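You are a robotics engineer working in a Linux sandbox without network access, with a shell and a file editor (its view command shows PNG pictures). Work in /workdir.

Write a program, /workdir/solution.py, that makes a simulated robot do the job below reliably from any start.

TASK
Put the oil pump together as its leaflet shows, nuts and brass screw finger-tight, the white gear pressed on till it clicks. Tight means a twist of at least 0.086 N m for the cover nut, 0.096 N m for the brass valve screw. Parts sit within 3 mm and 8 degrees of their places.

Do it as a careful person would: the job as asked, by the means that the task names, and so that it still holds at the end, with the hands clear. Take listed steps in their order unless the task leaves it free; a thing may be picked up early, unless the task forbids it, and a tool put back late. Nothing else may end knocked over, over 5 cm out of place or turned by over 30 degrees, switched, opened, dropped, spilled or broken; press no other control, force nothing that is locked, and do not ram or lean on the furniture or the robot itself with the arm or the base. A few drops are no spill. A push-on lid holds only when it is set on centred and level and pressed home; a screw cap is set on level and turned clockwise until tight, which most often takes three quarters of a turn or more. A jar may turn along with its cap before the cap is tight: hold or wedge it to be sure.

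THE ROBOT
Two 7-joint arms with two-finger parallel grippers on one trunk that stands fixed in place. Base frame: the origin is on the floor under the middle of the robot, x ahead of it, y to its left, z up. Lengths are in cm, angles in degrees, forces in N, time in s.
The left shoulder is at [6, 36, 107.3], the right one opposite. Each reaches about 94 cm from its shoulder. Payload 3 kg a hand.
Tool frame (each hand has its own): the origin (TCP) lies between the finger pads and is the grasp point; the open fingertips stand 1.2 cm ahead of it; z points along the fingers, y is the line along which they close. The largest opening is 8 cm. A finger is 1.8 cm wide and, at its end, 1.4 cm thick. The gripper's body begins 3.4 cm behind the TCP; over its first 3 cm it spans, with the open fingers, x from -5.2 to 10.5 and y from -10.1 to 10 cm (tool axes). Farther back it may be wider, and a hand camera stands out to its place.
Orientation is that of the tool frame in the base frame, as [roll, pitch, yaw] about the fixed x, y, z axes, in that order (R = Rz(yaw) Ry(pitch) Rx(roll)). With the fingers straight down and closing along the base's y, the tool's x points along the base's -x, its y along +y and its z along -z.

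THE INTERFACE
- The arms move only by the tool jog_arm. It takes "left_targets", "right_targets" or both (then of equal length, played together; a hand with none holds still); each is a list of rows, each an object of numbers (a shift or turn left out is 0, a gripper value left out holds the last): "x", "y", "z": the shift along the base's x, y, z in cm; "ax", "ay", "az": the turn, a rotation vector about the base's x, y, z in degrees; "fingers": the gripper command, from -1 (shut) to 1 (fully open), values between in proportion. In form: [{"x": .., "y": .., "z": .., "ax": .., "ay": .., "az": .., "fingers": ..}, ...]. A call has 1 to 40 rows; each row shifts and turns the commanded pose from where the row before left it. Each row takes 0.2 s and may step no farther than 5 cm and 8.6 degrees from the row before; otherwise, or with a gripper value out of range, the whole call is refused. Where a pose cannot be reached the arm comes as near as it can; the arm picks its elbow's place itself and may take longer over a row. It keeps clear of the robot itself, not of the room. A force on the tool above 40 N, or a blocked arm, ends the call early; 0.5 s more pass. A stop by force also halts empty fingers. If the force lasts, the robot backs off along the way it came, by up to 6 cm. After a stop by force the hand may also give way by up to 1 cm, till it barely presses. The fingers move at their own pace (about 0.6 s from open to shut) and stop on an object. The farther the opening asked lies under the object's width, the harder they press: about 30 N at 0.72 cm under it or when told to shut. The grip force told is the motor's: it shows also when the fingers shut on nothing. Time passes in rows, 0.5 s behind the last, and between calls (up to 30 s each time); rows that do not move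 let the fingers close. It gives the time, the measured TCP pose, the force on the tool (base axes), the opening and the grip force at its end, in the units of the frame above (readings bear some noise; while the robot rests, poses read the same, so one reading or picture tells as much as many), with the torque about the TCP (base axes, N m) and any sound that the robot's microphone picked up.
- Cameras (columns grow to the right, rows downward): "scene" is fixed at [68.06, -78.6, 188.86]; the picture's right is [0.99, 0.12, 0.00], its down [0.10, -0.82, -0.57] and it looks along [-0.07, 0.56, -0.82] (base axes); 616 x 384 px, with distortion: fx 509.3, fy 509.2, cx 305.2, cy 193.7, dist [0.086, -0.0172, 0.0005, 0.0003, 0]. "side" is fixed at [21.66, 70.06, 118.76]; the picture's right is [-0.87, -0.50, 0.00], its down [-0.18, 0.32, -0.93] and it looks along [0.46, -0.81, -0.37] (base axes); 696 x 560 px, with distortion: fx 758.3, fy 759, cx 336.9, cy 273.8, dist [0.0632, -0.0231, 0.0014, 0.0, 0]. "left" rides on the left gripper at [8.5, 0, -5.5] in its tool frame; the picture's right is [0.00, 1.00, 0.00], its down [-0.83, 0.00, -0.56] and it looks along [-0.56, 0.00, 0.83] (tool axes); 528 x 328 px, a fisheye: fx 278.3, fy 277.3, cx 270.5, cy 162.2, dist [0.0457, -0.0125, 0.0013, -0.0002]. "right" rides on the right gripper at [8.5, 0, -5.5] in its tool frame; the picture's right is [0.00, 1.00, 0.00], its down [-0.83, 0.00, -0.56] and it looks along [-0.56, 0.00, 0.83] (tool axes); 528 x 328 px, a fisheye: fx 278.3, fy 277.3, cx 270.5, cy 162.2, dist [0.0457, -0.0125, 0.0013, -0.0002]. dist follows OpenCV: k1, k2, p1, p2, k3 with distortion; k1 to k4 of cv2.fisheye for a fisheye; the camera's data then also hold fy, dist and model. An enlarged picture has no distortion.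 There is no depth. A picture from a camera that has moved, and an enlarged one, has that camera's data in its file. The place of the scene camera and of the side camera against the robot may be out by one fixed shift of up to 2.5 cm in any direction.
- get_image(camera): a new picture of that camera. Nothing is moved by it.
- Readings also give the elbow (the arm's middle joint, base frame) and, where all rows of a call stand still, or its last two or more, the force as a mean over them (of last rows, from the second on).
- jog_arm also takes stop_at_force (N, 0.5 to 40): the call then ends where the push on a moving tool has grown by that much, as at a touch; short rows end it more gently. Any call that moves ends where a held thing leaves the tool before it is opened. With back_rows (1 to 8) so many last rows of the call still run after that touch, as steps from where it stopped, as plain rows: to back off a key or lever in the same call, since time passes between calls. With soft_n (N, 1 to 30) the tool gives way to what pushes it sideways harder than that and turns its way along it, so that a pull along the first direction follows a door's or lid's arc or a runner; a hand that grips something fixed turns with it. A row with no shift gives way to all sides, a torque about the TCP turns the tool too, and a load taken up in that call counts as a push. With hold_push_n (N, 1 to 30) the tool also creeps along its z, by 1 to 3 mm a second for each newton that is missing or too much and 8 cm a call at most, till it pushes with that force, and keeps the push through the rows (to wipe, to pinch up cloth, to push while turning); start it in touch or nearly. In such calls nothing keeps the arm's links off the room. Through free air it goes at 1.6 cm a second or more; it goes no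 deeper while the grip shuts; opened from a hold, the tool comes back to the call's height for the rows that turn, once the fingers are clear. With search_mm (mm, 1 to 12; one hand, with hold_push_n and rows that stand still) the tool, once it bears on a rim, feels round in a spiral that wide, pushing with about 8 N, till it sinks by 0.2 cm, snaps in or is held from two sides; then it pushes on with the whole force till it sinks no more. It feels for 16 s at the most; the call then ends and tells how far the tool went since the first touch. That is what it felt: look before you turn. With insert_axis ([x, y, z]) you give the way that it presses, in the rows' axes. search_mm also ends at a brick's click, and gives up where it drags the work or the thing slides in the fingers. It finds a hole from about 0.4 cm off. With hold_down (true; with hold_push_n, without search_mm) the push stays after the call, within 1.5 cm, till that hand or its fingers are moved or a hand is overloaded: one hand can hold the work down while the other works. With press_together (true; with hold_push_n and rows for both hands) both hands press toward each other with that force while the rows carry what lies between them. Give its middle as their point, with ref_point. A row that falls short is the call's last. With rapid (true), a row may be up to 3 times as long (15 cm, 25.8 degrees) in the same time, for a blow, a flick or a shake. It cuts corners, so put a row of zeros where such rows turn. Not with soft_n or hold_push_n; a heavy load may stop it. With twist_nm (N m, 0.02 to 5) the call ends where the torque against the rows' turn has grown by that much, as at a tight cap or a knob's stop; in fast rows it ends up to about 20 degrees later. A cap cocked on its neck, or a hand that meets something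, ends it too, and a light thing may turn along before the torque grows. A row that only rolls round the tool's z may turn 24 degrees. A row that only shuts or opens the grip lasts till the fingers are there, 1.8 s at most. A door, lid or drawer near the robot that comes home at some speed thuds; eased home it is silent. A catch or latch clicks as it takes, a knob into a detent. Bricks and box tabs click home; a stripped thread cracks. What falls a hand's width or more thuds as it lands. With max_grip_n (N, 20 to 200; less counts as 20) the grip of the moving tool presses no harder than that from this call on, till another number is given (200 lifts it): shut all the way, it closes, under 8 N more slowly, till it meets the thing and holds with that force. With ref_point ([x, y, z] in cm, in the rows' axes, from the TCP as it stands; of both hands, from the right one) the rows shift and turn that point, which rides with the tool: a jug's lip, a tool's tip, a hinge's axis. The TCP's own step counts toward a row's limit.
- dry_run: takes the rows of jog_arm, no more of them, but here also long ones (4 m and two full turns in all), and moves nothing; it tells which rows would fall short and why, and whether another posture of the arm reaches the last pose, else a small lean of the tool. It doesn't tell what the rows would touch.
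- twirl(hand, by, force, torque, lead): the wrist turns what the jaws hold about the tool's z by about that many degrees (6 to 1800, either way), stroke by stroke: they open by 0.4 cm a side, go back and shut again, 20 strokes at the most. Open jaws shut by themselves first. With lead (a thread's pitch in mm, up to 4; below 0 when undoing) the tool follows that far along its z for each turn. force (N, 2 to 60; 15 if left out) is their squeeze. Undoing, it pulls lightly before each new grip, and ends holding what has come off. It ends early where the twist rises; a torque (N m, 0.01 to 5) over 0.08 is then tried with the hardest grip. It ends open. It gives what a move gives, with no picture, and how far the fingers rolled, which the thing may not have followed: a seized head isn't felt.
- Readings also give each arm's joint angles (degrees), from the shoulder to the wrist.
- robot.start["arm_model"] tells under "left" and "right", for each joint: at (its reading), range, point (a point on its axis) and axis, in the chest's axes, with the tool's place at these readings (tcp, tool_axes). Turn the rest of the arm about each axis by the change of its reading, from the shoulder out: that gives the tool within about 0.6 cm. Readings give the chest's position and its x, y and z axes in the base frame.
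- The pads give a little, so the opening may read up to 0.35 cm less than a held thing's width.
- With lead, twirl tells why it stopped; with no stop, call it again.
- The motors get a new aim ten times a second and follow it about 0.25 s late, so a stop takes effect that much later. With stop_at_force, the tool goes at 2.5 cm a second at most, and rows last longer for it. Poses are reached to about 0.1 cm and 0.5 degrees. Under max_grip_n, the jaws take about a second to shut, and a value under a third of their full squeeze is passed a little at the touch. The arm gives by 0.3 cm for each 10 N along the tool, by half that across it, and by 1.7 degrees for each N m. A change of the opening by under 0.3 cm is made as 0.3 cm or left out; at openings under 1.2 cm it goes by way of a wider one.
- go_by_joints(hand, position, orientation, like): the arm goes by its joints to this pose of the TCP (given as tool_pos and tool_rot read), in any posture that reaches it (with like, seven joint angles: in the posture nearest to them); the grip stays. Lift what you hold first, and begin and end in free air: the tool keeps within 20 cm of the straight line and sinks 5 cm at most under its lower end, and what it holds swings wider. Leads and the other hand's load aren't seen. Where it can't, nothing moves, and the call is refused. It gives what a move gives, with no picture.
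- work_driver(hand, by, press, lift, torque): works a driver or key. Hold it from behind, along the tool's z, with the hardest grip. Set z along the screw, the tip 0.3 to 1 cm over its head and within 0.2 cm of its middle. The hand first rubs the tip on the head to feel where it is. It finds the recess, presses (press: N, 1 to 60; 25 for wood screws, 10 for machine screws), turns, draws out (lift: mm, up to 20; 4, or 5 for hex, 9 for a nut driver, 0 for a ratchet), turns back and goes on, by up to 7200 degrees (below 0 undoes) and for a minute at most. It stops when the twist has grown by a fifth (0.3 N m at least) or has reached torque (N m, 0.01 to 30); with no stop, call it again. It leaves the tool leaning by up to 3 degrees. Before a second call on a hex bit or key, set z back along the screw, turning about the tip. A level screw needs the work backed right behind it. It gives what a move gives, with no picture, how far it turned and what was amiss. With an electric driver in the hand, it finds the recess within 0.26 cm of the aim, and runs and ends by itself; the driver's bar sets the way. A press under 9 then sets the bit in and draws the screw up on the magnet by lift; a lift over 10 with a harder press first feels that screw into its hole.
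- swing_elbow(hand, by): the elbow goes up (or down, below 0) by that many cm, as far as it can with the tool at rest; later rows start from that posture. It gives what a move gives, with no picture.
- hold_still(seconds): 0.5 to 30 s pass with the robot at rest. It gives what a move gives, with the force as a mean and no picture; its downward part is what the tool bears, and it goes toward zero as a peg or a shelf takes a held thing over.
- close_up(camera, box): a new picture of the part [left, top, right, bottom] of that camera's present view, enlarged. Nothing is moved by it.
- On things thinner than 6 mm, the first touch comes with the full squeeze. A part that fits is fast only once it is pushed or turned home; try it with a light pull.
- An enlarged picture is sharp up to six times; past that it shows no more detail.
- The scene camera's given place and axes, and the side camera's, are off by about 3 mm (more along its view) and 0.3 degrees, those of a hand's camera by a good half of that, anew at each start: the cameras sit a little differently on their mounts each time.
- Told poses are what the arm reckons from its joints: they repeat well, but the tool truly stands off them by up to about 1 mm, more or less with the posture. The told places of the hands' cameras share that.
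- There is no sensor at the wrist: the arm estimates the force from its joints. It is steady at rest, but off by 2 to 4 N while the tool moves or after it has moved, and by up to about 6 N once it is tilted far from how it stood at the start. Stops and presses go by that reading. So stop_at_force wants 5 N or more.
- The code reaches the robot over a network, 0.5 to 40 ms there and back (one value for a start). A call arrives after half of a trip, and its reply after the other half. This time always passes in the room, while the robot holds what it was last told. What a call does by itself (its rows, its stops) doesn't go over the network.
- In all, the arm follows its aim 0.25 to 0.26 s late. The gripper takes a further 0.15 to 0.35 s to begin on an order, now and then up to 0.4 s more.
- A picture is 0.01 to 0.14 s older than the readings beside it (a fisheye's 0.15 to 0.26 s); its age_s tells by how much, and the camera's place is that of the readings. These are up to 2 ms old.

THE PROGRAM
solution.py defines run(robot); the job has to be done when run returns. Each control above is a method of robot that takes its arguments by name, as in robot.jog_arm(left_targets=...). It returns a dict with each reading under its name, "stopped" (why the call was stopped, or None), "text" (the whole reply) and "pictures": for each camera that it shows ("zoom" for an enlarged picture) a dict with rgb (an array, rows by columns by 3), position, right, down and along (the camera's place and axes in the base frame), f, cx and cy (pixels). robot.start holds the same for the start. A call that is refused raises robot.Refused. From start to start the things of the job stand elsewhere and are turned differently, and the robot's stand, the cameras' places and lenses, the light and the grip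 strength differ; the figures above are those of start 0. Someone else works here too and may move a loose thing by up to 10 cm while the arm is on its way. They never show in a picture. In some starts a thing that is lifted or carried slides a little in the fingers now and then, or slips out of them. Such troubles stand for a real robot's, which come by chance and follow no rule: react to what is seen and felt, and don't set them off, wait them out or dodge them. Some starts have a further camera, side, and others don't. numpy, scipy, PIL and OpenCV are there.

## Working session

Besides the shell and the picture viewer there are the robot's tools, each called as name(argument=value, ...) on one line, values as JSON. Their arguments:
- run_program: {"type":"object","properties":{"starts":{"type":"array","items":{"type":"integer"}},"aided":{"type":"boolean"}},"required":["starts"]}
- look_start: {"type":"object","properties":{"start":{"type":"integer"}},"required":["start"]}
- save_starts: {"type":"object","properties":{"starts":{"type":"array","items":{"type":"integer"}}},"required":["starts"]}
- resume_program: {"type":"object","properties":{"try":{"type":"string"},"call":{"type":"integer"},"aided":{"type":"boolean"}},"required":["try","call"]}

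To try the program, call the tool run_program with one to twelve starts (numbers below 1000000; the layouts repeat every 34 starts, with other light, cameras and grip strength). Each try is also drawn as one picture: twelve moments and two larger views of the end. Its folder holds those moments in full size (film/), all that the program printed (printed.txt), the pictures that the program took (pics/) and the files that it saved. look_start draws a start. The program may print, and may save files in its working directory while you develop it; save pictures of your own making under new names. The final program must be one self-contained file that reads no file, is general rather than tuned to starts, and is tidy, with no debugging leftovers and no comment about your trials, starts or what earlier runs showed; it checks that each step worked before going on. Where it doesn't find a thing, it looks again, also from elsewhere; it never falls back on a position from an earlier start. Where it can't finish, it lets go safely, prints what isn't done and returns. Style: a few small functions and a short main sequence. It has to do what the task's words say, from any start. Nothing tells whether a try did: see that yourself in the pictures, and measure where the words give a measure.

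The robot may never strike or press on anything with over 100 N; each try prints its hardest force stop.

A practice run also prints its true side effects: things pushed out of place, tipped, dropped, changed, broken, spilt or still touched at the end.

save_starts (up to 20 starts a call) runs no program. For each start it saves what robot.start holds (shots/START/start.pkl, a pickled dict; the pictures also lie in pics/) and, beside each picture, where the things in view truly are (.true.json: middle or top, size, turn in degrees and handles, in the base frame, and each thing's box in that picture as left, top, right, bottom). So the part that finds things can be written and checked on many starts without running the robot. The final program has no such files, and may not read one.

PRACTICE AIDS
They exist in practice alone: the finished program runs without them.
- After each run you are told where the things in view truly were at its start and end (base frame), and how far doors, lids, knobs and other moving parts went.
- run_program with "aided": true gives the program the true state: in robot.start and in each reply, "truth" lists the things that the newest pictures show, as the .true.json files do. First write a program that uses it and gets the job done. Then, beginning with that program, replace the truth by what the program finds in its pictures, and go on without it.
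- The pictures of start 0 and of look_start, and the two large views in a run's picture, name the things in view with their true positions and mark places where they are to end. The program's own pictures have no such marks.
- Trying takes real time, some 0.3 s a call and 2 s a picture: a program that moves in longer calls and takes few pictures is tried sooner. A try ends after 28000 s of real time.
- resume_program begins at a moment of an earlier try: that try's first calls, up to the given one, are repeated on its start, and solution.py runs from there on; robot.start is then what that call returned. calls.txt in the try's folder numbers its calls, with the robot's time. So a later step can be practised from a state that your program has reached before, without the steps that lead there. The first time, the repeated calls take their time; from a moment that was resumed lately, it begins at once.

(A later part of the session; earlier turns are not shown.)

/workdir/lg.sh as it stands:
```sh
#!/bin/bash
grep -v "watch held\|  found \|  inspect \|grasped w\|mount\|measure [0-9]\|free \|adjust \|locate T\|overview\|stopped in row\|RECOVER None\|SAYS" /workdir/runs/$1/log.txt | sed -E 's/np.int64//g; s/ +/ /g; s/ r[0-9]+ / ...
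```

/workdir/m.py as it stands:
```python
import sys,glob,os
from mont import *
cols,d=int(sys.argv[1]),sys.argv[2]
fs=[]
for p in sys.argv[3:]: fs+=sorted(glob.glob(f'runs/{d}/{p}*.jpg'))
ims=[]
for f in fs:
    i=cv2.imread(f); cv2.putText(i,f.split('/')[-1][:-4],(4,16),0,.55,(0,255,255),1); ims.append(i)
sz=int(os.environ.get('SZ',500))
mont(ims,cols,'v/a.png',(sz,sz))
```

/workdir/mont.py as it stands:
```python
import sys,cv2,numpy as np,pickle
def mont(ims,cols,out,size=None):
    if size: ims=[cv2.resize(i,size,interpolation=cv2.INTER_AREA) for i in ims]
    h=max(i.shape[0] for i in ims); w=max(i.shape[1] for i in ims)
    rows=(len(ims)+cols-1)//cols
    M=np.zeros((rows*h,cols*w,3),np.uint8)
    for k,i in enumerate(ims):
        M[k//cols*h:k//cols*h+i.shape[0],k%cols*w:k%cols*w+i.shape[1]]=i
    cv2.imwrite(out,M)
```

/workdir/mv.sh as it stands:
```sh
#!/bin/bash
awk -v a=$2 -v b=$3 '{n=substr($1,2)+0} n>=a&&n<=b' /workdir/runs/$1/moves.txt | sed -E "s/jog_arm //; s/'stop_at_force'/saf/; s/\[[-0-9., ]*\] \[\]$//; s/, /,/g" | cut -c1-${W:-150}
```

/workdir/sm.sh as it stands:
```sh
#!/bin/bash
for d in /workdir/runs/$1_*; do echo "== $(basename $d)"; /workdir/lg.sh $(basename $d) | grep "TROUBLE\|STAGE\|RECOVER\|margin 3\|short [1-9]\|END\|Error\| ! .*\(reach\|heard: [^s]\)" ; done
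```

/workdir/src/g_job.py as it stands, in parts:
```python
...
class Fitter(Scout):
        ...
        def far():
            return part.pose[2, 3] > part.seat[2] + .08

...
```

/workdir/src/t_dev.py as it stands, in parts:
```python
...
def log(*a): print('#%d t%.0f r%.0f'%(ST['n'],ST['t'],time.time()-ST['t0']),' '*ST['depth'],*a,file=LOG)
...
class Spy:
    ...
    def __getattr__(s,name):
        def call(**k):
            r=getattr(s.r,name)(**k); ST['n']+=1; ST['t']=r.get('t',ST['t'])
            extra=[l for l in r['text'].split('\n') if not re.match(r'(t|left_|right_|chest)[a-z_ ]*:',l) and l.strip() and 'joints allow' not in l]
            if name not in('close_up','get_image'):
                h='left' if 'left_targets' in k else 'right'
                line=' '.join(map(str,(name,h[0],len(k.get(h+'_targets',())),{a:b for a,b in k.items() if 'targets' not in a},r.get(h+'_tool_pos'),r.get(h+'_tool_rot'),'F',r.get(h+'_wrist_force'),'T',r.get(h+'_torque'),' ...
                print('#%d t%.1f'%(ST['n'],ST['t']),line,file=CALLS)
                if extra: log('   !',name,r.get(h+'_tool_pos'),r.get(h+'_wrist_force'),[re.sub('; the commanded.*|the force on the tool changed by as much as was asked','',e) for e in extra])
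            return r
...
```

run_program(starts=[35,36,49,52,53,58,64,65])

```text
start 35: the program ran to its end; ended at 1269 s after 701 calls; force stops 0; side effects: none; picture: runs/028_start35/film.png
truly, at the start (base frame, cm): outer rotor middle [65.5, -16.4, 75.9], turned -44.0 degrees; inner rotor middle [69.6, 14.5, 75.9], turned -49.0 degrees; pump shaft middle [77.0, 21.5, 78.3], turned -90.0 degrees; pump cover middle [74.9, -21.1, 76.0], turned -88.0 degrees; relief plunger middle [67.2, -0.8, 76.1], turned -55.0 degrees; blue relief spring middle [77.9, 27.1, 74.9], turned -164.0 degrees; cover nut middle [66.4, -29.2, 75.7], turned 39.0 degrees; cover nut middle [72.5, -30.2, 75.7], turned -128.0 degrees; white drive gear middle [68.7, -38.3, 75.3], turned 45.0 degrees; brass valve screw middle [65.0, -6.0, 76.1], turned 30.0 degrees; oil pump body middle [75.7, -5.0, 78.2], turned -90.0 degrees; oil pump leaflet middle [93.2, -3.9, 87.3], turned -92.0 degrees; bucket tappet middle [48.7, -62.5, 75.1], turned -90.0 degrees; bucket tappet middle [54.5, -62.5, 75.1], turned -90.0 degrees
truly, at the end (base frame, cm): outer rotor middle [75.6, -3.8, 78.5], turned -17.0 degrees; inner rotor middle [75.6, -4.1, 78.5], turned -89.0 degrees; pump shaft middle [75.6, -4.0, 79.5], turned -90.0 degrees; pump cover middle [75.6, -4.1, 80.0], turned -88.0 degrees; relief plunger middle [75.7, -9.1, 77.5], turned -102.0 degrees; blue relief spring middle [75.7, -9.1, 79.3], turned 136.0 degrees; cover nut middle [72.0, -4.1, 80.6], turned 46.0 degrees; cover nut middle [79.2, -4.0, 80.6], turned -123.0 degrees; white drive gear middle [75.6, -4.0, 81.9], turned 86.0 degrees; brass valve screw middle [75.7, -9.1, 81.4], turned 11.0 degrees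; bucket tappet middle [48.7, -62.5, 75.1], turned -90.0 degrees; bucket tappet middle [54.5, -62.5, 75.1], turned -90.0 degrees; red exhaust camshaft middle [61.8, -66.5, 77.4], turned -90.0 degrees; blue inlet camshaft middle [70.2, -66.5, 77.4], turned -90.0 degrees; camshaft rest middle [66.0, -67.3, 75.5], turned -90.0 degrees
The oil pump is assembled.

start 36: the program ran to its end; ended at 1703 s after 872 calls; force stops 0; side effects: none; picture: runs/028_start36/film.png
truly, at the start (base frame, cm): outer rotor middle [75.5, 19.4, 75.9], turned -176.0 degrees; inner rotor middle [69.4, 9.6, 75.9], turned 161.0 degrees; pump shaft middle [82.0, 31.5, 78.3], turned -90.0 degrees; pump cover middle [75.5, -15.0, 76.0], turned -143.0 degrees; relief plunger middle [84.1, 22.1, 76.1], turned -174.0 degrees; blue relief spring middle [68.2, 21.6, 76.1], turned 107.0 degrees; cover nut middle [78.7, -23.9, 75.7], turned -67.0 degrees; cover nut middle [76.3, -33.3, 74.5], turned -123.0 degrees; white drive gear middle [68.8, -4.0, 75.9], turned -107.0 degrees; brass valve screw middle [91.8, 31.6, 74.9], turned -22.0 degrees; bucket tappet middle [53.7, -52.5, 75.1], turned -90.0 degrees; bucket tappet middle [59.5, -52.5, 75.1], turned -90.0 degrees
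truly, at the end (base frame, cm): outer rotor middle [80.6, 5.7, 78.5], turned 123.0 degrees; inner rotor middle [80.7, 5.6, 78.5], turned 77.0 degrees; pump shaft middle [80.7, 5.6, 79.5], turned -113.0 degrees; pump cover middle [80.6, 5.5, 80.0], turned -93.0 degrees; relief plunger middle [80.3, 0.5, 77.5], turned 136.0 degrees; blue relief spring middle [80.3, 0.5, 79.3], turned 60.0 degrees; cover nut middle [77.1, 5.7, 80.6], turned -32.0 degrees; cover nut middle [84.2, 5.3, 80.6], turned -111.0 degrees; white drive gear middle [80.7, 5.6, 81.9], turned -136.0 degrees; brass valve screw middle [80.3, 0.5, 81.4], turned 6.0 degrees; bucket tappet middle [53.7, -52.5, 75.1], turned -90.0 degrees; bucket tappet middle [59.5, -52.5, 75.1], turned -90.0 degrees; red exhaust camshaft middle [66.8, -56.5, 77.4], turned -90.0 degrees; camshaft rest middle [71.0, -57.3, 75.5], turned -90.0 degrees; blue inlet camshaft middle [75.2, -56.5, 77.4], turned -90.0 degrees
Not done: valve screw

start 49: the program ran to its end; ended at 1581 s after 825 calls; force stops 0; side effects: none; picture: runs/028_start49/film.png
truly, at the start (base frame, cm): outer rotor middle [75.0, 24.4, 75.9], turned -55.0 degrees; inner rotor middle [83.4, 25.0, 75.9], turned 39.0 degrees; pump shaft middle [82.0, 31.5, 78.3], turned -90.0 degrees; pump cover middle [69.0, 4.0, 76.0], turned -9.0 degrees; relief plunger middle [75.8, 18.1, 76.1], turned 38.0 degrees; blue relief spring middle [78.3, -7.6, 76.1], turned 11.0 degrees; cover nut middle [69.5, -5.8, 75.7], turned -1.0 degrees; cover nut middle [82.7, -11.6, 75.7], turned -115.0 degrees; white drive gear middle [75.6, -14.1, 75.9], turned -167.0 degrees; brass valve screw middle [86.6, 37.7, 74.9], turned 104.0 degrees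; oil pump body middle [80.7, 5.0, 78.2], turned -90.0 degrees; oil pump leaflet middle [98.1, 5.0, 87.3], turned -90.0 degrees; bucket tappet middle [59.5, -52.5, 75.1], turned -90.0 degrees
truly, at the end (base frame, cm): outer rotor middle [80.8, 6.1, 78.5], turned -88.0 degrees; inner rotor middle [80.8, 5.9, 78.5], turned 0.0 degrees; pump shaft middle [80.8, 6.0, 79.5], turned -95.0 degrees; pump cover middle [80.8, 6.0, 80.0], turned -88.0 degrees; relief plunger middle [80.9, 0.9, 77.5], turned -20.0 degrees; blue relief spring middle [80.9, 1.0, 79.3], turned 54.0 degrees; cover nut middle [77.2, 5.8, 80.6], turned 0.0 degrees; cover nut middle [84.4, 6.0, 80.6], turned -158.0 degrees; white drive gear middle [80.8, 6.0, 81.9], turned -150.0 degrees; brass valve screw middle [80.9, 0.9, 81.4], turned 122.0 degrees; bucket tappet middle [53.7, -52.5, 75.1], turned -90.0 degrees; bucket tappet middle [59.5, -52.5, 75.1], turned -90.0 degrees; red exhaust camshaft middle [66.8, -56.5, 77.4], turned -90.0 degrees; camshaft rest middle [71.0, -57.3, 75.5], turned -90.0 degrees; blue inlet camshaft middle [75.2, -56.5, 77.4], turned -90.0 degrees
Not done: valve screw

start 52: the program ran to its end; ended at 639 s after 448 calls; force stops 0; side effects: none; picture: runs/028_start52/film.png
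truly, at the start (base frame, cm): outer rotor middle [80.5, 20.1, 74.7], turned -94.0 degrees; inner rotor middle [89.1, 13.3, 74.7], turned -14.0 degrees; pump shaft middle [82.0, 11.5, 78.3], turned -90.0 degrees; pump cover middle [70.9, -49.0, 75.5], turned 55.0 degrees; relief plunger middle [75.7, 20.1, 74.9], turned -93.0 degrees; blue relief spring middle [75.7, 2.5, 76.1], turned 45.0 degrees; cover nut middle [79.2, -29.1, 75.7], turned 80.0 degrees; cover nut middle [65.9, -7.2, 74.5], turned -60.0 degrees; white drive gear middle [84.3, -43.2, 75.9], turned -37.0 degrees; brass valve screw middle [72.5, 9.3, 76.1], turned 133.0 degrees; oil pump body middle [80.7, -15.0, 78.2], turned -90.0 degrees
truly, at the end (base frame, cm): outer rotor middle [80.7, -13.9, 78.5], turned -18.0 degrees; inner rotor middle [97.6, 14.9, 74.7], turned -8.0 degrees; pump shaft middle [82.0, 11.5, 78.3], turned -90.0 degrees; pump cover middle [70.9, -49.0, 75.5], turned 55.0 degrees; relief plunger middle [75.7, 20.1, 74.9], turned -93.0 degrees; blue relief spring middle [75.7, 2.5, 76.1], turned 45.0 degrees; cover nut middle [79.2, -29.1, 75.7], turned 80.0 degrees; cover nut middle [65.9, -7.2, 74.5], turned -60.0 degrees; white drive gear middle [84.3, -43.2, 75.9], turned -37.0 degrees; brass valve screw middle [72.5, 9.3, 76.1], turned 133.0 degrees; bucket tappet middle [53.7, -72.5, 75.1], turned -90.0 degrees; bucket tappet middle [59.5, -72.5, 75.1], turned -90.0 degrees
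Not done: inner rotor, shaft, cover, cover nut, cover nut, drive gear, relief plunger, relief spring, valve screw

start 53: the program ran to its end; ended at 1450 s after 790 calls; force stops 0; side effects: none; picture: runs/028_start53/film.png
truly, at the start (base frame, cm): outer rotor middle [87.0, 20.8, 74.7], turned -77.0 degrees; inner rotor middle [72.4, 21.5, 75.9], turned 133.0 degrees; pump shaft middle [77.0, 21.5, 78.3], turned -90.0 degrees; pump cover middle [75.6, -38.7, 75.5], turned 134.0 degrees; relief plunger middle [71.3, 28.9, 74.9], turned -165.0 degrees; blue relief spring middle [68.6, 6.1, 76.1], turned -80.0 degrees; cover nut middle [77.0, -27.3, 75.7], turned 97.0 degrees; cover nut middle [67.5, -14.7, 75.7], turned 71.0 degrees; white drive gear middle [73.5, -19.6, 75.9], turned -80.0 degrees; brass valve screw middle [64.5, 1.1, 76.1], turned -169.0 degrees; oil pump body middle [75.7, -5.0, 78.2], turned -90.0 degrees; oil pump leaflet middle [93.1, -5.4, 87.3], turned -88.0 degrees
truly, at the end (base frame, cm): outer rotor middle [75.8, -4.0, 78.5], turned -90.0 degrees; inner rotor middle [75.8, -4.2, 78.5], turned 90.0 degrees; pump shaft middle [75.7, -4.2, 79.5], turned -88.0 degrees; pump cover middle [75.7, -4.2, 80.0], turned 90.0 degrees; relief plunger middle [75.7, -9.2, 77.5], turned 140.0 degrees; blue relief spring middle [75.7, -9.2, 79.3], turned -20.0 degrees; cover nut middle [79.3, -4.2, 80.6], turned 111.0 degrees; cover nut middle [72.1, -4.2, 80.6], turned 49.0 degrees; white drive gear middle [75.7, -4.2, 81.9], turned -95.0 degrees; brass valve screw middle [75.7, -9.2, 81.4], turned -100.0 degrees; bucket tappet middle [48.7, -62.5, 75.1], turned -90.0 degrees; bucket tappet middle [54.5, -62.5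, 75.1], turned -90.0 degrees; red exhaust camshaft middle [61.8, -66.5, 77.4], turned -90.0 degrees; blue inlet camshaft middle [70.2, -66.5, 77.4], turned -90.0 degrees; camshaft rest middle [66.0, -67.3, 75.5], turned -90.0 degrees
The oil pump is assembled.

start 58: the program ran to its end; ended at 1805 s after 1038 calls; force stops 0; side effects: none; picture: runs/028_start58/film.png
truly, at the start (base frame, cm): outer rotor middle [60.8, 11.1, 75.9], turned -114.0 degrees; inner rotor middle [56.0, -3.7, 75.9], turned 166.0 degrees; pump shaft middle [67.0, 21.5, 78.3], turned -90.0 degrees; pump cover middle [62.7, -18.1, 76.0], turned -105.0 degrees; relief plunger middle [72.6, 27.1, 74.6], turned 163.0 degrees; blue relief spring middle [56.5, 16.8, 76.1], turned -67.0 degrees; cover nut middle [68.5, -27.8, 75.7], turned 103.0 degrees; cover nut middle [50.8, -16.5, 74.5], turned 6.0 degrees; white drive gear middle [55.9, -38.5, 75.3], turned -175.0 degrees; brass valve screw middle [69.8, 8.5, 76.1], turned 13.0 degrees; oil pump body middle [65.7, -5.0, 78.2], turned -90.0 degrees; oil pump leaflet middle [83.1, -5.0, 87.3], turned -90.0 degrees
truly, at the end (base frame, cm): outer rotor middle [65.9, -4.1, 78.5], turned -94.0 degrees; inner rotor middle [65.9, -4.4, 78.5], turned 87.0 degrees; pump shaft middle [65.9, -4.4, 79.5], turned -93.0 degrees; pump cover middle [66.0, -4.4, 80.0], turned -93.0 degrees; relief plunger middle [65.6, -9.4, 77.5], turned 165.0 degrees; blue relief spring middle [65.6, -9.4, 79.3], turned -20.0 degrees; cover nut middle [69.5, -4.6, 80.6], turned 111.0 degrees; cover nut middle [62.3, -4.2, 80.6], turned -10.0 degrees; white drive gear middle [65.9, -4.4, 81.9], turned 127.0 degrees; brass valve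 screw middle [70.7, 3.7, 76.1], turned -9.0 degrees; bucket tappet middle [44.5, -62.5, 75.1], turned -90.0 degrees; bucket tappet middle [38.7, -62.5, 75.1], turned -90.0 degrees; red exhaust camshaft middle [51.8, -66.5, 77.4], turned -90.0 degrees; blue inlet camshaft middle [60.2, -66.5, 77.4], turned -90.0 degrees; camshaft rest middle [56.0, -67.3, 75.5], turned -90.0 degrees
Not done: valve screw

start 64: the program ran to its end; ended at 1895 s after 934 calls; force stops 1, the hardest at 40 N; side effects: none; picture: runs/028_start64/film.png
truly, at the start (base frame, cm): outer rotor middle [74.9, 25.1, 75.9], turned -132.0 degrees; inner rotor middle [82.5, 17.1, 75.9], turned 151.0 degrees; pump shaft middle [82.0, 26.5, 78.3], turned -90.0 degrees; pump cover middle [69.0, -1.9, 76.0], turned 23.0 degrees; relief plunger middle [80.6, 21.7, 76.1], turned -80.0 degrees; blue relief spring middle [78.7, 11.1, 76.1], turned 154.0 degrees; cover nut middle [75.7, -16.2, 75.7], turned -168.0 degrees; cover nut middle [65.7, -14.6, 74.7], turned 87.0 degrees; white drive gear middle [70.3, -24.1, 75.9], turned -165.0 degrees; brass valve screw middle [85.9, 35.7, 74.9], turned 62.0 degrees; oil pump body middle [80.7, 0.0, 78.2], turned -90.0 degrees
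truly, at the end (base frame, cm): outer rotor middle [80.7, 0.6, 78.5], turned -164.0 degrees; inner rotor middle [80.7, 0.3, 78.5], turned 88.0 degrees; pump shaft middle [80.7, 0.4, 79.5], turned -95.0 degrees; pump cover middle [80.7, 0.3, 80.0], turned 88.0 degrees; relief plunger middle [80.5, -4.6, 77.5], turned -144.0 degrees; blue relief spring middle [80.5, -4.7, 79.3], turned 111.0 degrees; cover nut middle [77.1, 0.5, 80.6], turned 173.0 degrees; cover nut middle [84.3, 0.2, 80.6], turned 63.0 degrees; white drive gear middle [80.7, 0.4, 81.9], turned -159.0 degrees; brass valve screw middle [80.5, -4.6, 81.4], turned 57.0 degrees; bucket tappet middle [53.7, -57.5, 75.1], turned -90.0 degrees; bucket tappet middle [59.5, -57.5, 75.1], turned -90.0 degrees; red exhaust camshaft middle [66.8, -61.5, 77.4], turned -90.0 degrees
Not done: valve screw

start 65: the program ran to its end; ended at 1890 s after 932 calls; force stops 0; side effects: none; picture: runs/028_start65/film.png
truly, at the start (base frame, cm): outer rotor middle [64.1, 28.3, 74.7], turned 51.0 degrees; inner rotor middle [61.7, -13.3, 75.9], turned -83.0 degrees; pump shaft middle [72.0, 21.5, 78.3], turned -90.0 degrees; pump cover middle [69.7, -24.1, 76.0], turned -2.0 degrees; relief plunger middle [56.7, 4.0, 74.9], turned -57.0 degrees; blue relief spring middle [70.4, 17.4, 76.1], turned -58.0 degrees; cover nut middle [69.8, -33.3, 75.7], turned 154.0 degrees; cover nut middle [55.5, -1.1, 74.7], turned 110.0 degrees; white drive gear middle [61.4, -24.3, 75.9], turned 109.0 degrees; brass valve screw middle [66.0, 8.7, 76.1], turned -139.0 degrees; oil pump body middle [70.7, -5.0, 78.2], turned -90.0 degrees; oil pump leaflet middle [88.7, -4.2, 87.3], turned -90.0 degrees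; blue inlet camshaft middle [65.2, -66.5, 77.4], turned -90.0 degrees; bucket tappet middle [49.5, -62.5, 75.1], turned -90.0 degrees; red exhaust camshaft middle [56.8, -66.5, 77.4], turned -90.0 degrees
truly, at the end (base frame, cm): outer rotor middle [70.7, -4.0, 78.5], turned -86.0 degrees; inner rotor middle [61.7, -13.3, 75.9], turned -83.0 degrees; pump shaft middle [72.0, 21.5, 78.3], turned -90.0 degrees; pump cover middle [69.7, -24.1, 76.0], turned -2.0 degrees; relief plunger middle [56.7, 4.0, 74.9], turned -57.0 degrees; blue relief spring middle [70.4, 17.4, 76.1], turned -58.0 degrees; cover nut middle [69.8, -33.3, 75.7], turned 154.0 degrees; cover nut middle [55.5, -1.1, 74.7], turned 110.0 degrees; white drive gear middle [61.4, -24.3, 75.9], turned 109.0 degrees; brass valve screw middle [66.0, 8.7, 76.1], turned -139.0 degrees; bucket tappet middle [43.7, -62.5, 75.1], turned -90.0 degrees; bucket tappet middle [49.5, -62.5, 75.1], turned -90.0 degrees; red exhaust camshaft middle [56.8, -66.5, 77.4], turned -90.0 degrees; blue inlet camshaft middle [65.2, -66.5, 77.4], turned -90.0 degrees; camshaft rest middle [61.0, -67.3, 75.5], turned -90.0 degrees
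Not done: outer rotor, inner rotor, shaft, cover, cover nut, cover nut, drive gear, relief plunger, relief spring, valve screw
```

```bash
cd /workdir; sed -i 's/|  inspect /|  inspect [a-z ]* \\[/' lg.sh; W=150 ./sm.sh 028
```

```text
== 028_start35
#14 t14 ! swing_elbow [49.19, -6.0, 108.76] [-0.7, 0.3, 1.5] ['right hand out of reach, approached as far as the arm can: row 1']
#562 t978 ! swing_elbow [41.98, -44.89, 104.97] [0.3, -1.9, -0.1] ['right hand out of reach, approached as far as the arm can: row 1']
#606 t1062 ! swing_elbow [75.69, -8.96, 87.36] [-1.1, -1.1, -0.3] ['right hand out of reach, approached as far as the arm can: row 1']
#701 t1269 END 320 MB cpu 177
== 028_start36
#197 t278 ! swing_elbow [76.87, 5.07, 86.46] [0.9, 0.3, 2.0] ['right hand out of reach, approached as far as the arm can: row 1']
#352 t605 ! swing_elbow [41.99, -44.98, 105.12] [0.8, 0.3, 2.7] ['right hand out of reach, approached as far as the arm can: row 1']
#500 t938 RECOVER drive gear 3.13
#667 t1160 ! swing_elbow [42.02, -44.97, 105.03] [0.0, -0.6, 0.6] ['left hand out of reach, approached as far as the arm can: row 1']
#766 t1434 ! swing_elbow [42.11, -45.0, 104.98] [1.5, 0.6, 1.4] ['right hand out of reach, approached as far as the arm can: row 1']
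#787 t1489 ! swing_elbow [42.03, -45.06, 104.97] [0.8, -0.6, 3.2] ['right hand out of reach, approached as far as the arm can: row 1']
#802 t1526 TROUBLE in resists the valve screw is not between the fingers
#806 t1536 ! swing_elbow [49.28, -6.01, 108.63] [1.3, 0.4, 1.3] ['right hand out of reach, approached as far as the arm can: row 1']
#809 t1544 ! swing_elbow [42.07, -45.02, 104.99] [-0.7, -0.6, 0.6] ['right hand out of reach, approached as far as the arm can: row 1']
#829 t1597 ! swing_elbow [42.02, -44.96, 104.96] [0.4, -0.4, 0.0] ['right hand out of reach, approached as far as the arm can: row 1']
#849 t1645 ! swing_elbow [49.23, -5.96, 108.79] [2.3, 0.2, 2.0] ['right hand out of reach, approached as far as the arm can: row 1']
#852 t1653 ! swing_elbow [41.97, -44.92, 105.01] [1.3, 0.0, 2.5] ['right hand out of reach, approached as far as the arm can: row 1']
#872 t1703 END 321 MB cpu 182
== 028_start49
#14 t14 ! swing_elbow [49.19, -6.04, 108.82] [0.5, 2.2, -0.9] ['right hand out of reach, approached as far as the arm can: row 1']
#328 t550 ! swing_elbow [42.15, -45.05, 105.09] [-0.3, 2.1, -1.0] ['right hand out of reach, approached as far as the arm can: row 1']
#495 t898 TROUBLE in tighten the cover nut does not get tight
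#750 t1409 ! swing_elbow [42.04, -44.88, 104.98] [-1.1, 2.8, -1.4] ['right hand out of reach, approached as far as the arm can: row 1']
#771 t1462 ! swing_elbow [42.03, -44.94, 104.95] [-0.4, 2.3, -1.3] ['right hand out of reach, approached as far as the arm can: row 1']
#792 t1515 ! swing_elbow [42.04, -45.02, 104.93] [0.6, 1.9, -1.1] ['right hand out of reach, approached as far as the arm can: row 1']
#825 t1581 END 324 MB cpu 181
== 028_start52
#14 t14 ! swing_elbow [49.13, -5.94, 108.75] [1.3, 0.3, -0.1] ['right hand out of reach, approached as far as the arm can: row 1']
#77 t89 plan 4.5 left STAGE t0 w4.2 [80.41 20.19 75.83] y-40 l5 > [73.22 -2.04 77.05] y-0 l5 margin 7
#92 t134 ! swing_elbow [41.9, -44.98, 105.0] [0.7, 0.6, -0.6] ['left hand out of reach, approached as far as the arm can: row 1']
#113 t166 plan 17.1 left STAGE t0 w2.8 [88.59 13.34 75.96] y0 l25 > [76.93 7.03 77.17] y-0 l25 margin 7
#117 t182 TROUBLE in inspect the inner rotor is not where it was
#123 t202 ! swing_elbow [41.94, -44.96, 104.87] [0.0, 0.1, -1.8] ['left hand out of reach, approached as far as the arm can: row 1']
#126 t210 ! swing_elbow [74.56, -14.99, 94.1] [0.5, 0.0, -0.5] ['right hand out of reach, approached as far as the arm can: row 1']
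#191 t279 TROUBLE in fetch there is no way to take the inner rotor
#247 t366 TROUBLE in fetch there is no way to take the inner rotor
#307 t449 ! swing_elbow [41.98, -45.03, 105.07] [0.8, -0.1, 0.9] ['left hand out of reach, approached as far as the arm can: row 1']
#309 t454 TROUBLE in fetch there is no way to take the inner rotor
#375 t540 TROUBLE in fetch there is no way to take the inner rotor
#445 t628 TROUBLE in fetch there is no way to take the inner rotor
#448 t639 END 375 MB cpu 563
== 028_start53
#14 t14 ! swing_elbow [49.19, -6.02, 108.62] [-0.1, 0.2, 0.2] ['right hand out of reach, approached as far as the arm can: row 1']
#126 t166 TROUBLE in inspect the inner rotor is not where it was
#132 t185 ! swing_elbow [42.08, -45.1, 105.03] [-0.4, -0.9, 0.2] ['left hand out of reach, approached as far as the arm can: row 1']
#200 t306 ! swing_elbow [64.41, -0.75, 83.17] [-0.6, -1.2, 0.1] ['right hand out of reach, approached as far as the arm can: row 1']
#641 t1139 ! swing_elbow [41.89, -45.07, 105.11] [0.9, -1.1, 0.0] ['right hand out of reach, approached as far as the arm can: row 1']
#790 t1450 END 348 MB cpu 295
== 028_start58
#14 t14 ! swing_elbow [49.18, -6.02, 108.75] [-0.8, 1.4, -1.1] ['right hand out of reach, approached as far as the arm can: row 1']
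#84 t133 ! swing_elbow [54.18, -1.61, 83.14] [0.7, 1.5, -0.3] ['right hand out of reach, approached as far as the arm can: row 1']
#155 t269 ! swing_elbow [42.03, -45.0, 104.95] [1.1, 1.5, 0.0] ['left hand out of reach, approached as far as the arm can: row 1']
#513 t926 plan 20.7 left STAGE t160 w1.2 [72.68 27.71 75.44] y73 l35 > [61.85 14.02 77.04] y0 l35 margin 7
#517 t942 plan 21.1 left STAGE t170 w1.2 [72.68 27.57 75.51] y73 l45 > [61.57 14.01 76.79] y-0 l35 margin 7
#532 t971 ! swing_elbow [42.0, -44.92, 104.88] [1.4, 0.1, 0.1] ['left hand out of reach, approached as far as the arm can: row 1']
#542 t985 ! swing_elbow [41.99, -44.95, 104.87] [0.7, 1.4, -1.7] ['left hand out of reach, approached as far as the arm can: row 1']
#553 t1009 ! swing_elbow [42.0, -44.97, 104.86] [1.2, 1.0, -0.9] ['left hand out of reach, approached as far as the arm can: row 1']
#584 t1068 RECOVER valve screw 0.11
#671 t1211 TROUBLE in fit the valve screw is not in sight
#677 t1226 ! swing_elbow [42.08, -45.02, 105.02] [-0.1, 1.5, 0.5] ['left hand out of reach, approached as far as the arm can: row 1']
#680 t1234 ! swing_elbow [59.12, -5.01, 93.96] [0.1, 0.7, -0.5] ['right hand out of reach, approached as far as the arm can: row 1']
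#720 t1304 ! swing_elbow [68.27, -17.9, 93.97] [1.4, 1.1, 0.8] ['right hand out of reach, approached as far as the arm can: row 1']
#751 t1357 TROUBLE in fit the valve screw is not in sight
#757 t1374 ! swing_elbow [41.99, -44.91, 104.95] [0.5, 1.7, 0.0] ['left hand out of reach, approached as far as the arm can: row 1']
#760 t1381 ! swing_elbow [59.24, -5.15, 93.94] [1.7, 1.4, -0.2] ['right hand out of reach, approached as far as the arm can: row 1']
#765 t1386 ! swing_elbow [68.42, -17.89, 93.93] [-0.2, 1.6, 1.0] ['right hand out of reach, approached as far as the arm can: row 1']
#801 t1452 ! swing_elbow [59.31, -14.99, 94.0] [0.4, 0.5, 0.4] ['right hand out of reach, approached as far as the arm can: row 1']
#810 t1457 ! swing_elbow [59.34, -34.95, 93.89] [0.2, 2.5, 0.7] ['right hand out of reach, approached as far as the arm can: row 1']
#846 t1506 TROUBLE in fit the valve screw is not in sight
#852 t1521 ! swing_elbow [41.94, -45.04, 105.08] [-0.1, 1.8, -0.2] ['left hand out of reach, approached as far as the arm can: row 1']
#855 t1529 ! swing_elbow [59.15, -5.03, 93.78] [-2.2, 0.7, 1.3] ['right hand out of reach, approached as far as the arm can: row 1']
#860 t1533 ! swing_elbow [59.33, -15.0, 93.94] [1.8, 3.7, 0.8] ['right hand out of reach, approached as far as the arm can: row 1']
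#904 t1594 ! swing_elbow [70.53, 3.66, 83.33] [-0.1, 2.3, -1.1] ['right hand out of reach, approached as far as the arm can: row 1']
#949 t1653 TROUBLE in fit the valve screw is not in sight
#955 t1668 ! swing_elbow [41.91, -44.97, 104.9] [0.9, 1.7, 1.2] ['left hand out of reach, approached as far as the arm can: row 1']
#1035 t1795 TROUBLE in fit the valve screw is not in sight
#1038 t1804 END 321 MB cpu 733
== 028_start64
#170 t272 ! swing_elbow [42.11, -45.07, 104.89] [-0.2, 0.5, -0.1] ['left hand out of reach, approached as far as the arm can: row 1']
#210 t345 ! swing_elbow [80.5, 0.61, 87.14] [0.0, 1.7, -2.6] ['right hand out of reach, approached as far as the arm can: row 1']
#379 t688 plan 23.7 right STAGE t20 w1.7 [ 65.22 -14.56 75.55] y11 l31 > [ 77.57 -19.21 76.62] y-90 l45 margin 7
#383 t704 plan 23.7 right STAGE t20 w1.7 [ 65.28 -14.63 75.43] y11 l30 > [ 77.45 -19.21 76.62] y-90 l45 margin 7
#396 t728 ! swing_elbow [42.08, -44.95, 104.92] [-0.6, 0.8, 0.6] ['right hand out of reach, approached as far as the arm can: row 1', 'stops so far: 1
#454 t819 ! swing_elbow [65.63, -14.47, 81.75] [0.3, -0.2, -1.5] ['right hand out of reach, approached as far as the arm can: row 1', 'stops so far: 1
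#461 t846 plan 24.6 right STAGE t20 w1.7 [ 65.24 -14.62 75.59] y10 l30 > [ 77.46 -16.55 76.62] y-90 l45 margin 7
#464 t855 ! swing_elbow [65.26, -14.72, 79.63] [-0.1, 1.2, -1.3] ['right hand out of reach, approached as far as the arm can: row 1', 'stops so far: 1
#465 t855 plan 24.3 right STAGE t20 w1.7 [ 65.26 -14.63 75.47] y11 l30 > [ 77.49 -16.55 76.62] y-90 l45 margin 7
#475 t872 ! swing_elbow [77.52, -16.51, 78.14] [0.0, 1.4, 1.3] ['right hand out of reach, approached as far as the arm can: row 1', 'stops so far: 1, 
#502 t924 ! swing_elbow [41.97, -45.11, 105.14] [1.5, 1.8, -0.4] ['right hand out of reach, approached as far as the arm can: row 1', 'stops so far: 1
#694 t1346 ! swing_elbow [42.04, -44.98, 104.96] [-0.3, 1.9, -1.0] ['left hand out of reach, approached as far as the arm can: row 1', 'stops so far: 
#831 t1661 ! swing_elbow [49.26, -5.93, 108.79] [-0.2, 1.7, -1.3] ['right hand out of reach, approached as far as the arm can: row 1', 'stops so far: 
#834 t1668 ! swing_elbow [42.04, -44.93, 105.03] [0.2, 1.7, -0.3] ['right hand out of reach, approached as far as the arm can: row 1', 'stops so far: 
#852 t1713 ! swing_elbow [49.29, -6.06, 108.81] [1.5, -0.3, -1.5] ['right hand out of reach, approached as far as the arm can: row 1', 'stops so far: 
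#855 t1721 ! swing_elbow [42.04, -44.99, 104.97] [1.0, 2.0, -0.9] ['right hand out of reach, approached as far as the arm can: row 1', 'stops so far: 
#873 t1766 ! swing_elbow [49.07, -6.06, 108.74] [0.3, 1.7, -2.0] ['right hand out of reach, approached as far as the arm can: row 1', 'stops so far: 1
#877 t1773 ! swing_elbow [73.6, -0.07, 94.05] [0.5, 0.1, -2.3] ['right hand out of reach, approached as far as the arm can: row 1', 'stops so far: 1, 
#893 t1802 ! swing_elbow [49.32, -5.99, 108.68] [0.3, 1.4, -1.7] ['right hand out of reach, approached as far as the arm can: row 1', 'stops so far: 1
#896 t1810 ! swing_elbow [41.88, -44.97, 105.08] [-0.9, 2.3, -1.6] ['right hand out of reach, approached as far as the arm can: row 1', 'stops so far:
#922 t1867 ! swing_elbow [80.32, -4.63, 88.42] [1.2, 2.4, 0.5] ['right hand out of reach, approached as far as the arm can: row 1', 'stops so far: 1, 
#925 t1875 ! swing_elbow [80.08, -5.09, 87.2] [0.4, 2.0, -0.7] ['right hand out of reach, approached as far as the arm can: row 1', 'stops so far: 1, 
#934 t1895 END 374 MB cpu 380
== 028_start65
#14 t14 ! swing_elbow [49.22, -6.01, 108.68] [0.2, 0.3, -0.1] ['right hand out of reach, approached as far as the arm can: row 1']
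#87 t86 ! swing_elbow [55.47, -1.02, 81.82] [-0.3, 0.5, -0.8] ['right hand out of reach, approached as far as the arm can: row 1']
#149 t206 ! swing_elbow [55.49, -0.96, 81.8] [-0.2, 0.9, -1.3] ['right hand out of reach, approached as far as the arm can: row 1']
#171 t264 ! swing_elbow [42.01, -44.91, 104.97] [-0.4, 1.2, -0.1] ['left hand out of reach, approached as far as the arm can: row 1']
#202 t301 RECOVER outer rotor 0.0
#208 t318 ! swing_elbow [42.02, -44.91, 104.98] [-0.1, 0.3, -0.6] ['left hand out of reach, approached as far as the arm can: row 1']
#211 t326 ! swing_elbow [64.53, -5.04, 93.95] [-0.4, 0.9, -0.2] ['right hand out of reach, approached as far as the arm can: row 1']
#299 t484 ! swing_elbow [55.5, -0.89, 81.66] [0.5, 1.0, -0.1] ['right hand out of reach, approached as far as the arm can: row 1']
#359 t665 TROUBLE in fit the outer rotor is not in sight
#421 t758 ! swing_elbow [42.01, -44.99, 104.87] [0.6, -0.2, 0.1] ['left hand out of reach, approached as far as the arm can: row 1']
#432 t821 ! swing_elbow [42.03, -45.0, 104.88] [0.5, 0.6, 0.3] ['left hand out of reach, approached as far as the arm can: row 1']
#443 t870 ! swing_elbow [42.0, -45.09, 105.05] [0.3, 0.1, -1.2] ['left hand out of reach, approached as far as the arm can: row 1']
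#480 t942 ! swing_elbow [42.07, -45.04, 104.98] [0.6, 0.8, -0.2] ['left hand out of reach, approached as far as the arm can: row 1']
#482 t947 TROUBLE in fit the outer rotor is not in sight
#632 t1293 TROUBLE in fit the outer rotor is not in sight
#677 t1329 ! swing_elbow [42.09, -45.04, 105.0] [0.6, 1.2, 0.3] ['left hand out of reach, approached as far as the arm can: row 1']
#716 t1447 ! swing_elbow [42.07, -45.0, 104.88] [1.0, 1.1, -1.8] ['left hand out of reach, approached as far as the arm can: row 1']
#790 t1597 TROUBLE in fit the outer rotor is not in sight
#796 t1614 ! swing_elbow [42.06, -45.09, 104.96] [1.5, 0.3, -0.5] ['left hand out of reach, approached as far as the arm can: row 1']
#929 t1880 TROUBLE in fit the outer rotor is not in sight
#932 t1890 END 382 MB cpu 1430
```

```bash
cd /workdir && cat > lg.sh <<'E'
#!/bin/bash
# lg.sh DIR [from to] : brief log;  ALL=1 for all lines
awk -v a=${2:-0} -v b=${3:-99999} -v all=${ALL:-0} '{n=substr($1,2)+0} n<a||n>b||/swing_elbow|SAYS|RECOVER None|adjust |locate T|overview|mount/{next} all==1||/TROUBLE|left the tool/||!/watch held|  found |  inspect |grasped w|measure [0-9]|free |stopped in row/' /workdir/runs/$1/log.txt | sed -E 's/np.int64//g; s/ +/ /g; s/ r[0-9]+ / /; s/; the commanded.*//; s/, .stops so far.*//' | cut -c1-${W:-170}
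E
cat > sm.sh <<'E'
#!/bin/bash
for d in /workdir/runs/$1_*; do echo "== $(basename $d)"; /workdir/lg.sh $(basename $d) | grep "TROUBLE\|STAGE\|RECOVER\|margin 3\|short [1-9]\|END\|Error\| ! .*\(reach\|heard: [^s]\)" ; done
E
sed -i "s/if extra: log(/if extra and any('stops so far' not in e for e in extra): log(/" src/t_dev.py
for s in 36 49 64; do echo == $s; ./lg.sh 028_start$s | grep TROUBLE; done; ALL=1 ./lg.sh 028_start49 690 790
```

```text
== 36
#500 t938 TROUBLE in grasp the left hand was stopped: stopped in row 5 (left hand): the held thing left the tool
#760 t1419 TROUBLE in resists the right hand was stopped: stopped in row 5 (right hand): the held thing left the tool
#781 t1472 TROUBLE in resists the right hand was stopped: stopped in row 5 (right hand): the held thing left the tool
#802 t1526 TROUBLE in resists the valve screw is not between the fingers
#823 t1580 TROUBLE in resists the right hand was stopped: stopped in row 5 (right hand): the held thing left the tool
#845 t1636 TROUBLE in resists the right hand was stopped: stopped in row 5 (right hand): the held thing left the tool
#869 t1692 TROUBLE in resists the right hand was stopped: stopped in row 5 (right hand): the held thing left the tool
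== 49
#495 t898 TROUBLE in tighten the cover nut does not get tight
#726 t1350 TROUBLE in resists the left hand was stopped: stopped in row 4 (left hand): the held thing left the tool
#744 t1394 TROUBLE in resists the right hand was stopped: stopped in row 4 (right hand): the held thing left the tool
#765 t1446 TROUBLE in resists the right hand was stopped: stopped in row 4 (right hand): the held thing left the tool
#786 t1499 TROUBLE in resists the right hand was stopped: stopped in row 4 (right hand): the held thing left the tool
#805 t1538 TROUBLE in resists the left hand was stopped: stopped in row 4 (left hand): the held thing left the tool
#822 t1570 TROUBLE in resists the left hand was stopped: stopped in row 5 (left hand): the held thing left the tool
== 64
#390 t713 TROUBLE in grasp the right hand was stopped: stopped in row 4 (right hand): the force on the tool passed its limit at 40 N (the readings are from after the stop
#827 t1652 TROUBLE in resists the right hand was stopped: stopped in row 5 (right hand): the held thing left the tool
#848 t1704 TROUBLE in resists the right hand was stopped: stopped in row 5 (right hand): the held thing left the tool
#869 t1757 TROUBLE in resists the right hand was stopped: stopped in row 5 (right hand): the held thing left the tool
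#889 t1793 TROUBLE in resists the right hand was stopped: stopped in row 5 (right hand): the held thing left the tool
#912 t1848 TROUBLE in resists the right hand was stopped: stopped in row 5 (right hand): the held thing left the tool
#931 t1884 TROUBLE in resists the right hand was stopped: stopped in row 5 (right hand): the held thing left the tool
#697 t1304 measure 5.37 h-117 > 5.37 h-115 True 0.52 body [-0.04 0.08 -0.08] 1.7
#702 t1315 measure 5.35 h-177 > 5.35 h-173 True 0.48 body [0.13 0.02 0.07] 1.4
#709 t1324 free [ 0. -5. 5.33] h123.6 t0.0 63 1.79 [0.26, -0.03, 0.04]
#711 t1328 measure 5.33 h124 > 5.32 h125 True 0.52 body [-0.1 -0.04 0. ] 1.6
#719 t1339 free [ 0. -5. 5.3] h63.4 t0.0 61 1.79 [0.19, -0.05, -0.03]
#721 t1343 measure 5.30 h63 > 5.29 h64 True 0.49 body [-0.02 0.04 0.01] 1.7
#726 t1350 ! jog_arm [80.55, 1.22, 83.9] [0.0, 2.0, 0.7] ['stopped in row 4 (left hand): the held thing left the tool']
#726 t1350 TROUBLE in resists the left hand was stopped: stopped in row 4 (left hand): the held thing left the tool
#735 t1368 ==== step 9 valve screw tries 1
#735 t1368 strokes right [-0.57 -0.12 2.83] y2 l31 ((70), (-10))
#739 t1384 measure 5.28 h24 > 5.30 h31 True 0.57 body [0.04 0.09 0.03] 1.7
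#741 t1387 measure 5.30 h31 > 5.31 h30 True 0.60 body [-0.01 0.07 0.01] 1.8
#744 t1394 ! jog_arm [80.63, 0.33, 83.82] [-1.2, 0.8, 0.5] ['stopped in row 4 (right hand): the held thing left the tool']
#744 t1394 TROUBLE in resists the right hand was stopped: stopped in row 4 (right hand): the held thing left the tool
#755 t1419 ==== step 9 valve screw tries 2
#755 t1419 strokes right [-0.48 -0.12 2.82] y1 l26 ((70), (-10))
#759 t1435 measure 5.31 h30 > 5.30 h31 True 0.59 body [-0. 0.12 0.06] 1.7
#761 t1438 measure 5.30 h31 > 5.31 h30 True 0.59 body [-0.07 0.01 -0.05] 1.8
#765 t1446 ! jog_arm [80.78, 0.23, 83.8] [-0.7, 2.8, -0.1] ['stopped in row 4 (right hand): the held thing left the tool']
#765 t1446 TROUBLE in resists the right hand was stopped: stopped in row 4 (right hand): the held thing left the tool
#776 t1472 ==== step 9 valve screw tries 3
#776 t1472 strokes right [-0.39 -0.12 2.81] y1 l21 ((65), (-15))
#780 t1488 measure 5.31 h30 > 5.31 h32 True 0.60 body [-0.03 0.09 0.02] 1.7
#782 t1491 measure 5.31 h32 > 5.30 h30 True 0.61 body [-0.02 -0.03 -0.01] 1.7
#786 t1499 ! jog_arm [80.82, 0.32, 83.74] [-1.0, 0.3, 0.6] ['stopped in row 4 (right hand): the held thing left the tool']
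#786 t1499 TROUBLE in resists the right hand was stopped: stopped in row 4 (right hand): the held thing left the tool
```

```bash
cd /workdir && W=190 ./mv.sh 028_start49 712 727;  W=190 ./mv.sh 028_start49 740 745; ./lg.sh 028_start49 | grep "strokes\|plan" | tail -14 | head -9; SZ=520 python3 m.py 3 028_start49 0721_*measure 0741_*measure 0495_*trouble
```

```text
#712 t1330.2 l 4 {} [80.36,0.92,83.3] [173.9,20.1,156.1] F [-1.7,0.9,0.8] T [-0.21,-0.25,-0.28] w 2.6 
#713 t1331.5 l 4 {} [80.5,1.0,83.32] [173.8,19.6,156.0] F [-3.0,-0.4,1.7] T [-0.08,-0.28,-0.16] w 2.6 
#714 t1332.8 l 4 {} [80.37,0.95,83.27] [173.8,20.1,156.1] F [-1.4,0.1,0.6] T [-0.01,-0.12,-0.26] w 2.6 
#715 t1334.2 l 4 {} [80.49,0.96,83.31] [174.4,20.1,156.8] F [-1.0,-0.6,0.6] T [0.0,0.07,-0.25] w 2.6 
#716 t1335.5 l 1 {'max_grip_n': 22} [80.47,0.94,83.32] [174.4,20.1,156.7] F [-0.7,-0.3,0.7] T [0.0,0.07,-0.27] w 1.79 
#717 t1336.8 l 4 {'max_grip_n': 22} [80.51,1.06,83.34] [174.2,20.0,136.6] F [-1.1,1.3,0.1] T [-0.32,0.17,-0.27] w 1.79 
#718 t1338.1 l 4 {'max_grip_n': 22} [80.58,1.16,83.34] [174.3,20.4,116.6] F [0.0,-1.7,-0.4] T [0.28,0.1,-0.11] w 1.79 
#719 t1339.4 l 4 {'max_grip_n': 22} [80.7,1.26,83.33] [174.1,20.4,95.5] F [0.7,0.2,1.4] T [0.19,-0.05,-0.03] w 1.79 
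#720 t1342.7 l 12 {} [80.42,1.06,83.35] [174.1,20.0,154.8] F [-0.3,-0.4,1.8] T [0.15,0.15,-0.34] w 2.6 
#722 t1344.7 l 4 {} [80.45,0.98,83.28] [174.0,20.0,155.5] F [-1.5,0.8,3.1] T [-0.05,-0.04,-0.46] w 2.57 
#723 t1345.8 l 1 {'max_grip_n': 22} [80.42,0.95,83.28] [173.9,20.0,155.5] F [-1.6,0.8,1.4] T [-0.05,-0.08,-0.47] w 1.79 
#724 t1347.1 l 4 {'max_grip_n': 22} [80.47,1.1,83.28] [174.0,20.0,135.9] F [-2.6,-0.1,1.3] T [0.22,-0.24,-0.01] w 1.79 
#725 t1348.4 l 4 {'max_grip_n': 22} [80.55,1.2,83.28] [173.7,20.4,116.0] F [-0.6,0.6,0.2] T [-0.01,-0.01,-0.13] w 1.82 
#726 t1349.7 l 4 {'max_grip_n': 22} [80.55,1.22,83.9] [173.5,19.8,104.5] F [0.0,2.0,0.7] T [-0.26,-0.03,-0.27] w 0.21 [8.5,62.8,23.6,64.6,-12.2,38.7,-49.2] ['stopped in row 4 (left hand): th
#727 t1350.7 hold_still r 0 {'seconds': 0.5} [42.13,-45.13,105.03] [-180.0,0.0,180.0] F [-0.7,2.1,-0.3] T [-0.18,-0.32,-0.02] w 1.82 
#740 t1386.6 r 5 {} [80.72,0.39,84.83] [173.7,30.1,-117.6] F [-0.3,1.2,-0.5] T [-0.08,0.05,-0.02] w 2.63 
#742 t1390.2 r 9 {saf: 8} [80.69,0.43,83.31] [174.3,30.0,-118.2] F [-0.1,2.1,-0.5] T [-0.36,-0.03,0.21] w 2.63 
#743 t1391.3 r 1 {'max_grip_n': 22} [80.7,0.43,83.31] [174.3,30.0,-118.2] F [0.1,2.1,-0.3] T [-0.36,-0.03,0.21] w 1.79 
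#744 t1393.6 r 4 {'max_grip_n': 22} [80.63,0.33,83.82] [174.2,30.2,-138.8] F [-1.2,0.8,0.5] T [-0.07,-0.05,0.03] w 0.0 [15.2,59.5,14.0,71.6,10.2,23.7,-31.5] ['stopped in row 4 (right hand): 
#745 t1394.7 hold_still r 0 {'seconds': 0.5} [80.64,0.34,83.82] [174.2,30.2,-138.8] F [-1.0,1.0,-0.2] T [-0.07,-0.08,0.04] w 0.0 
#182 t248 strokes left [-0. 0. 1.5] y0 l0 ((40), (-40))
#305 t497 plan 16.1 right direct w1.3 [ 82.32 -12.21 76.87] y66 l35 > [83.73 5.32 81.73] y40 l35 margin 7
#326 t540 strokes left [-0.49 0. 1.67] y0 l25 ((35), (-45))
#505 t917 strokes left [-0.49 0. 1.67] y0 l25 ((35), (-45))
#545 t963 plan 8.1 right direct w5.0 [ 75.02 -14.03 76.81] y-2 l25 > [80.29 5.81 82.8 ] y22 l25 margin 7
#578 t1017 plan 7.1 left direct w1.2 [75.39 18.04 77.49] y-0 l15 > [80.7 1.22 78.83] y-58 l15 margin 7
#598 t1059 plan 7.4 right direct w1.2 [77.91 -7.62 77.5 ] y0 l20 > [80.59 0.69 80.68] y42 l20 margin 7
#618 t1099 plan 11.3 left direct w1.9 [86.6 37.61 76.67] y-16 l15 > [80.92 0.98 83.11] y2 l15 margin 7
#641 t1145 strokes left [-0.39 -0.12 2.81] y1 l21 ((-5), (-85))
```

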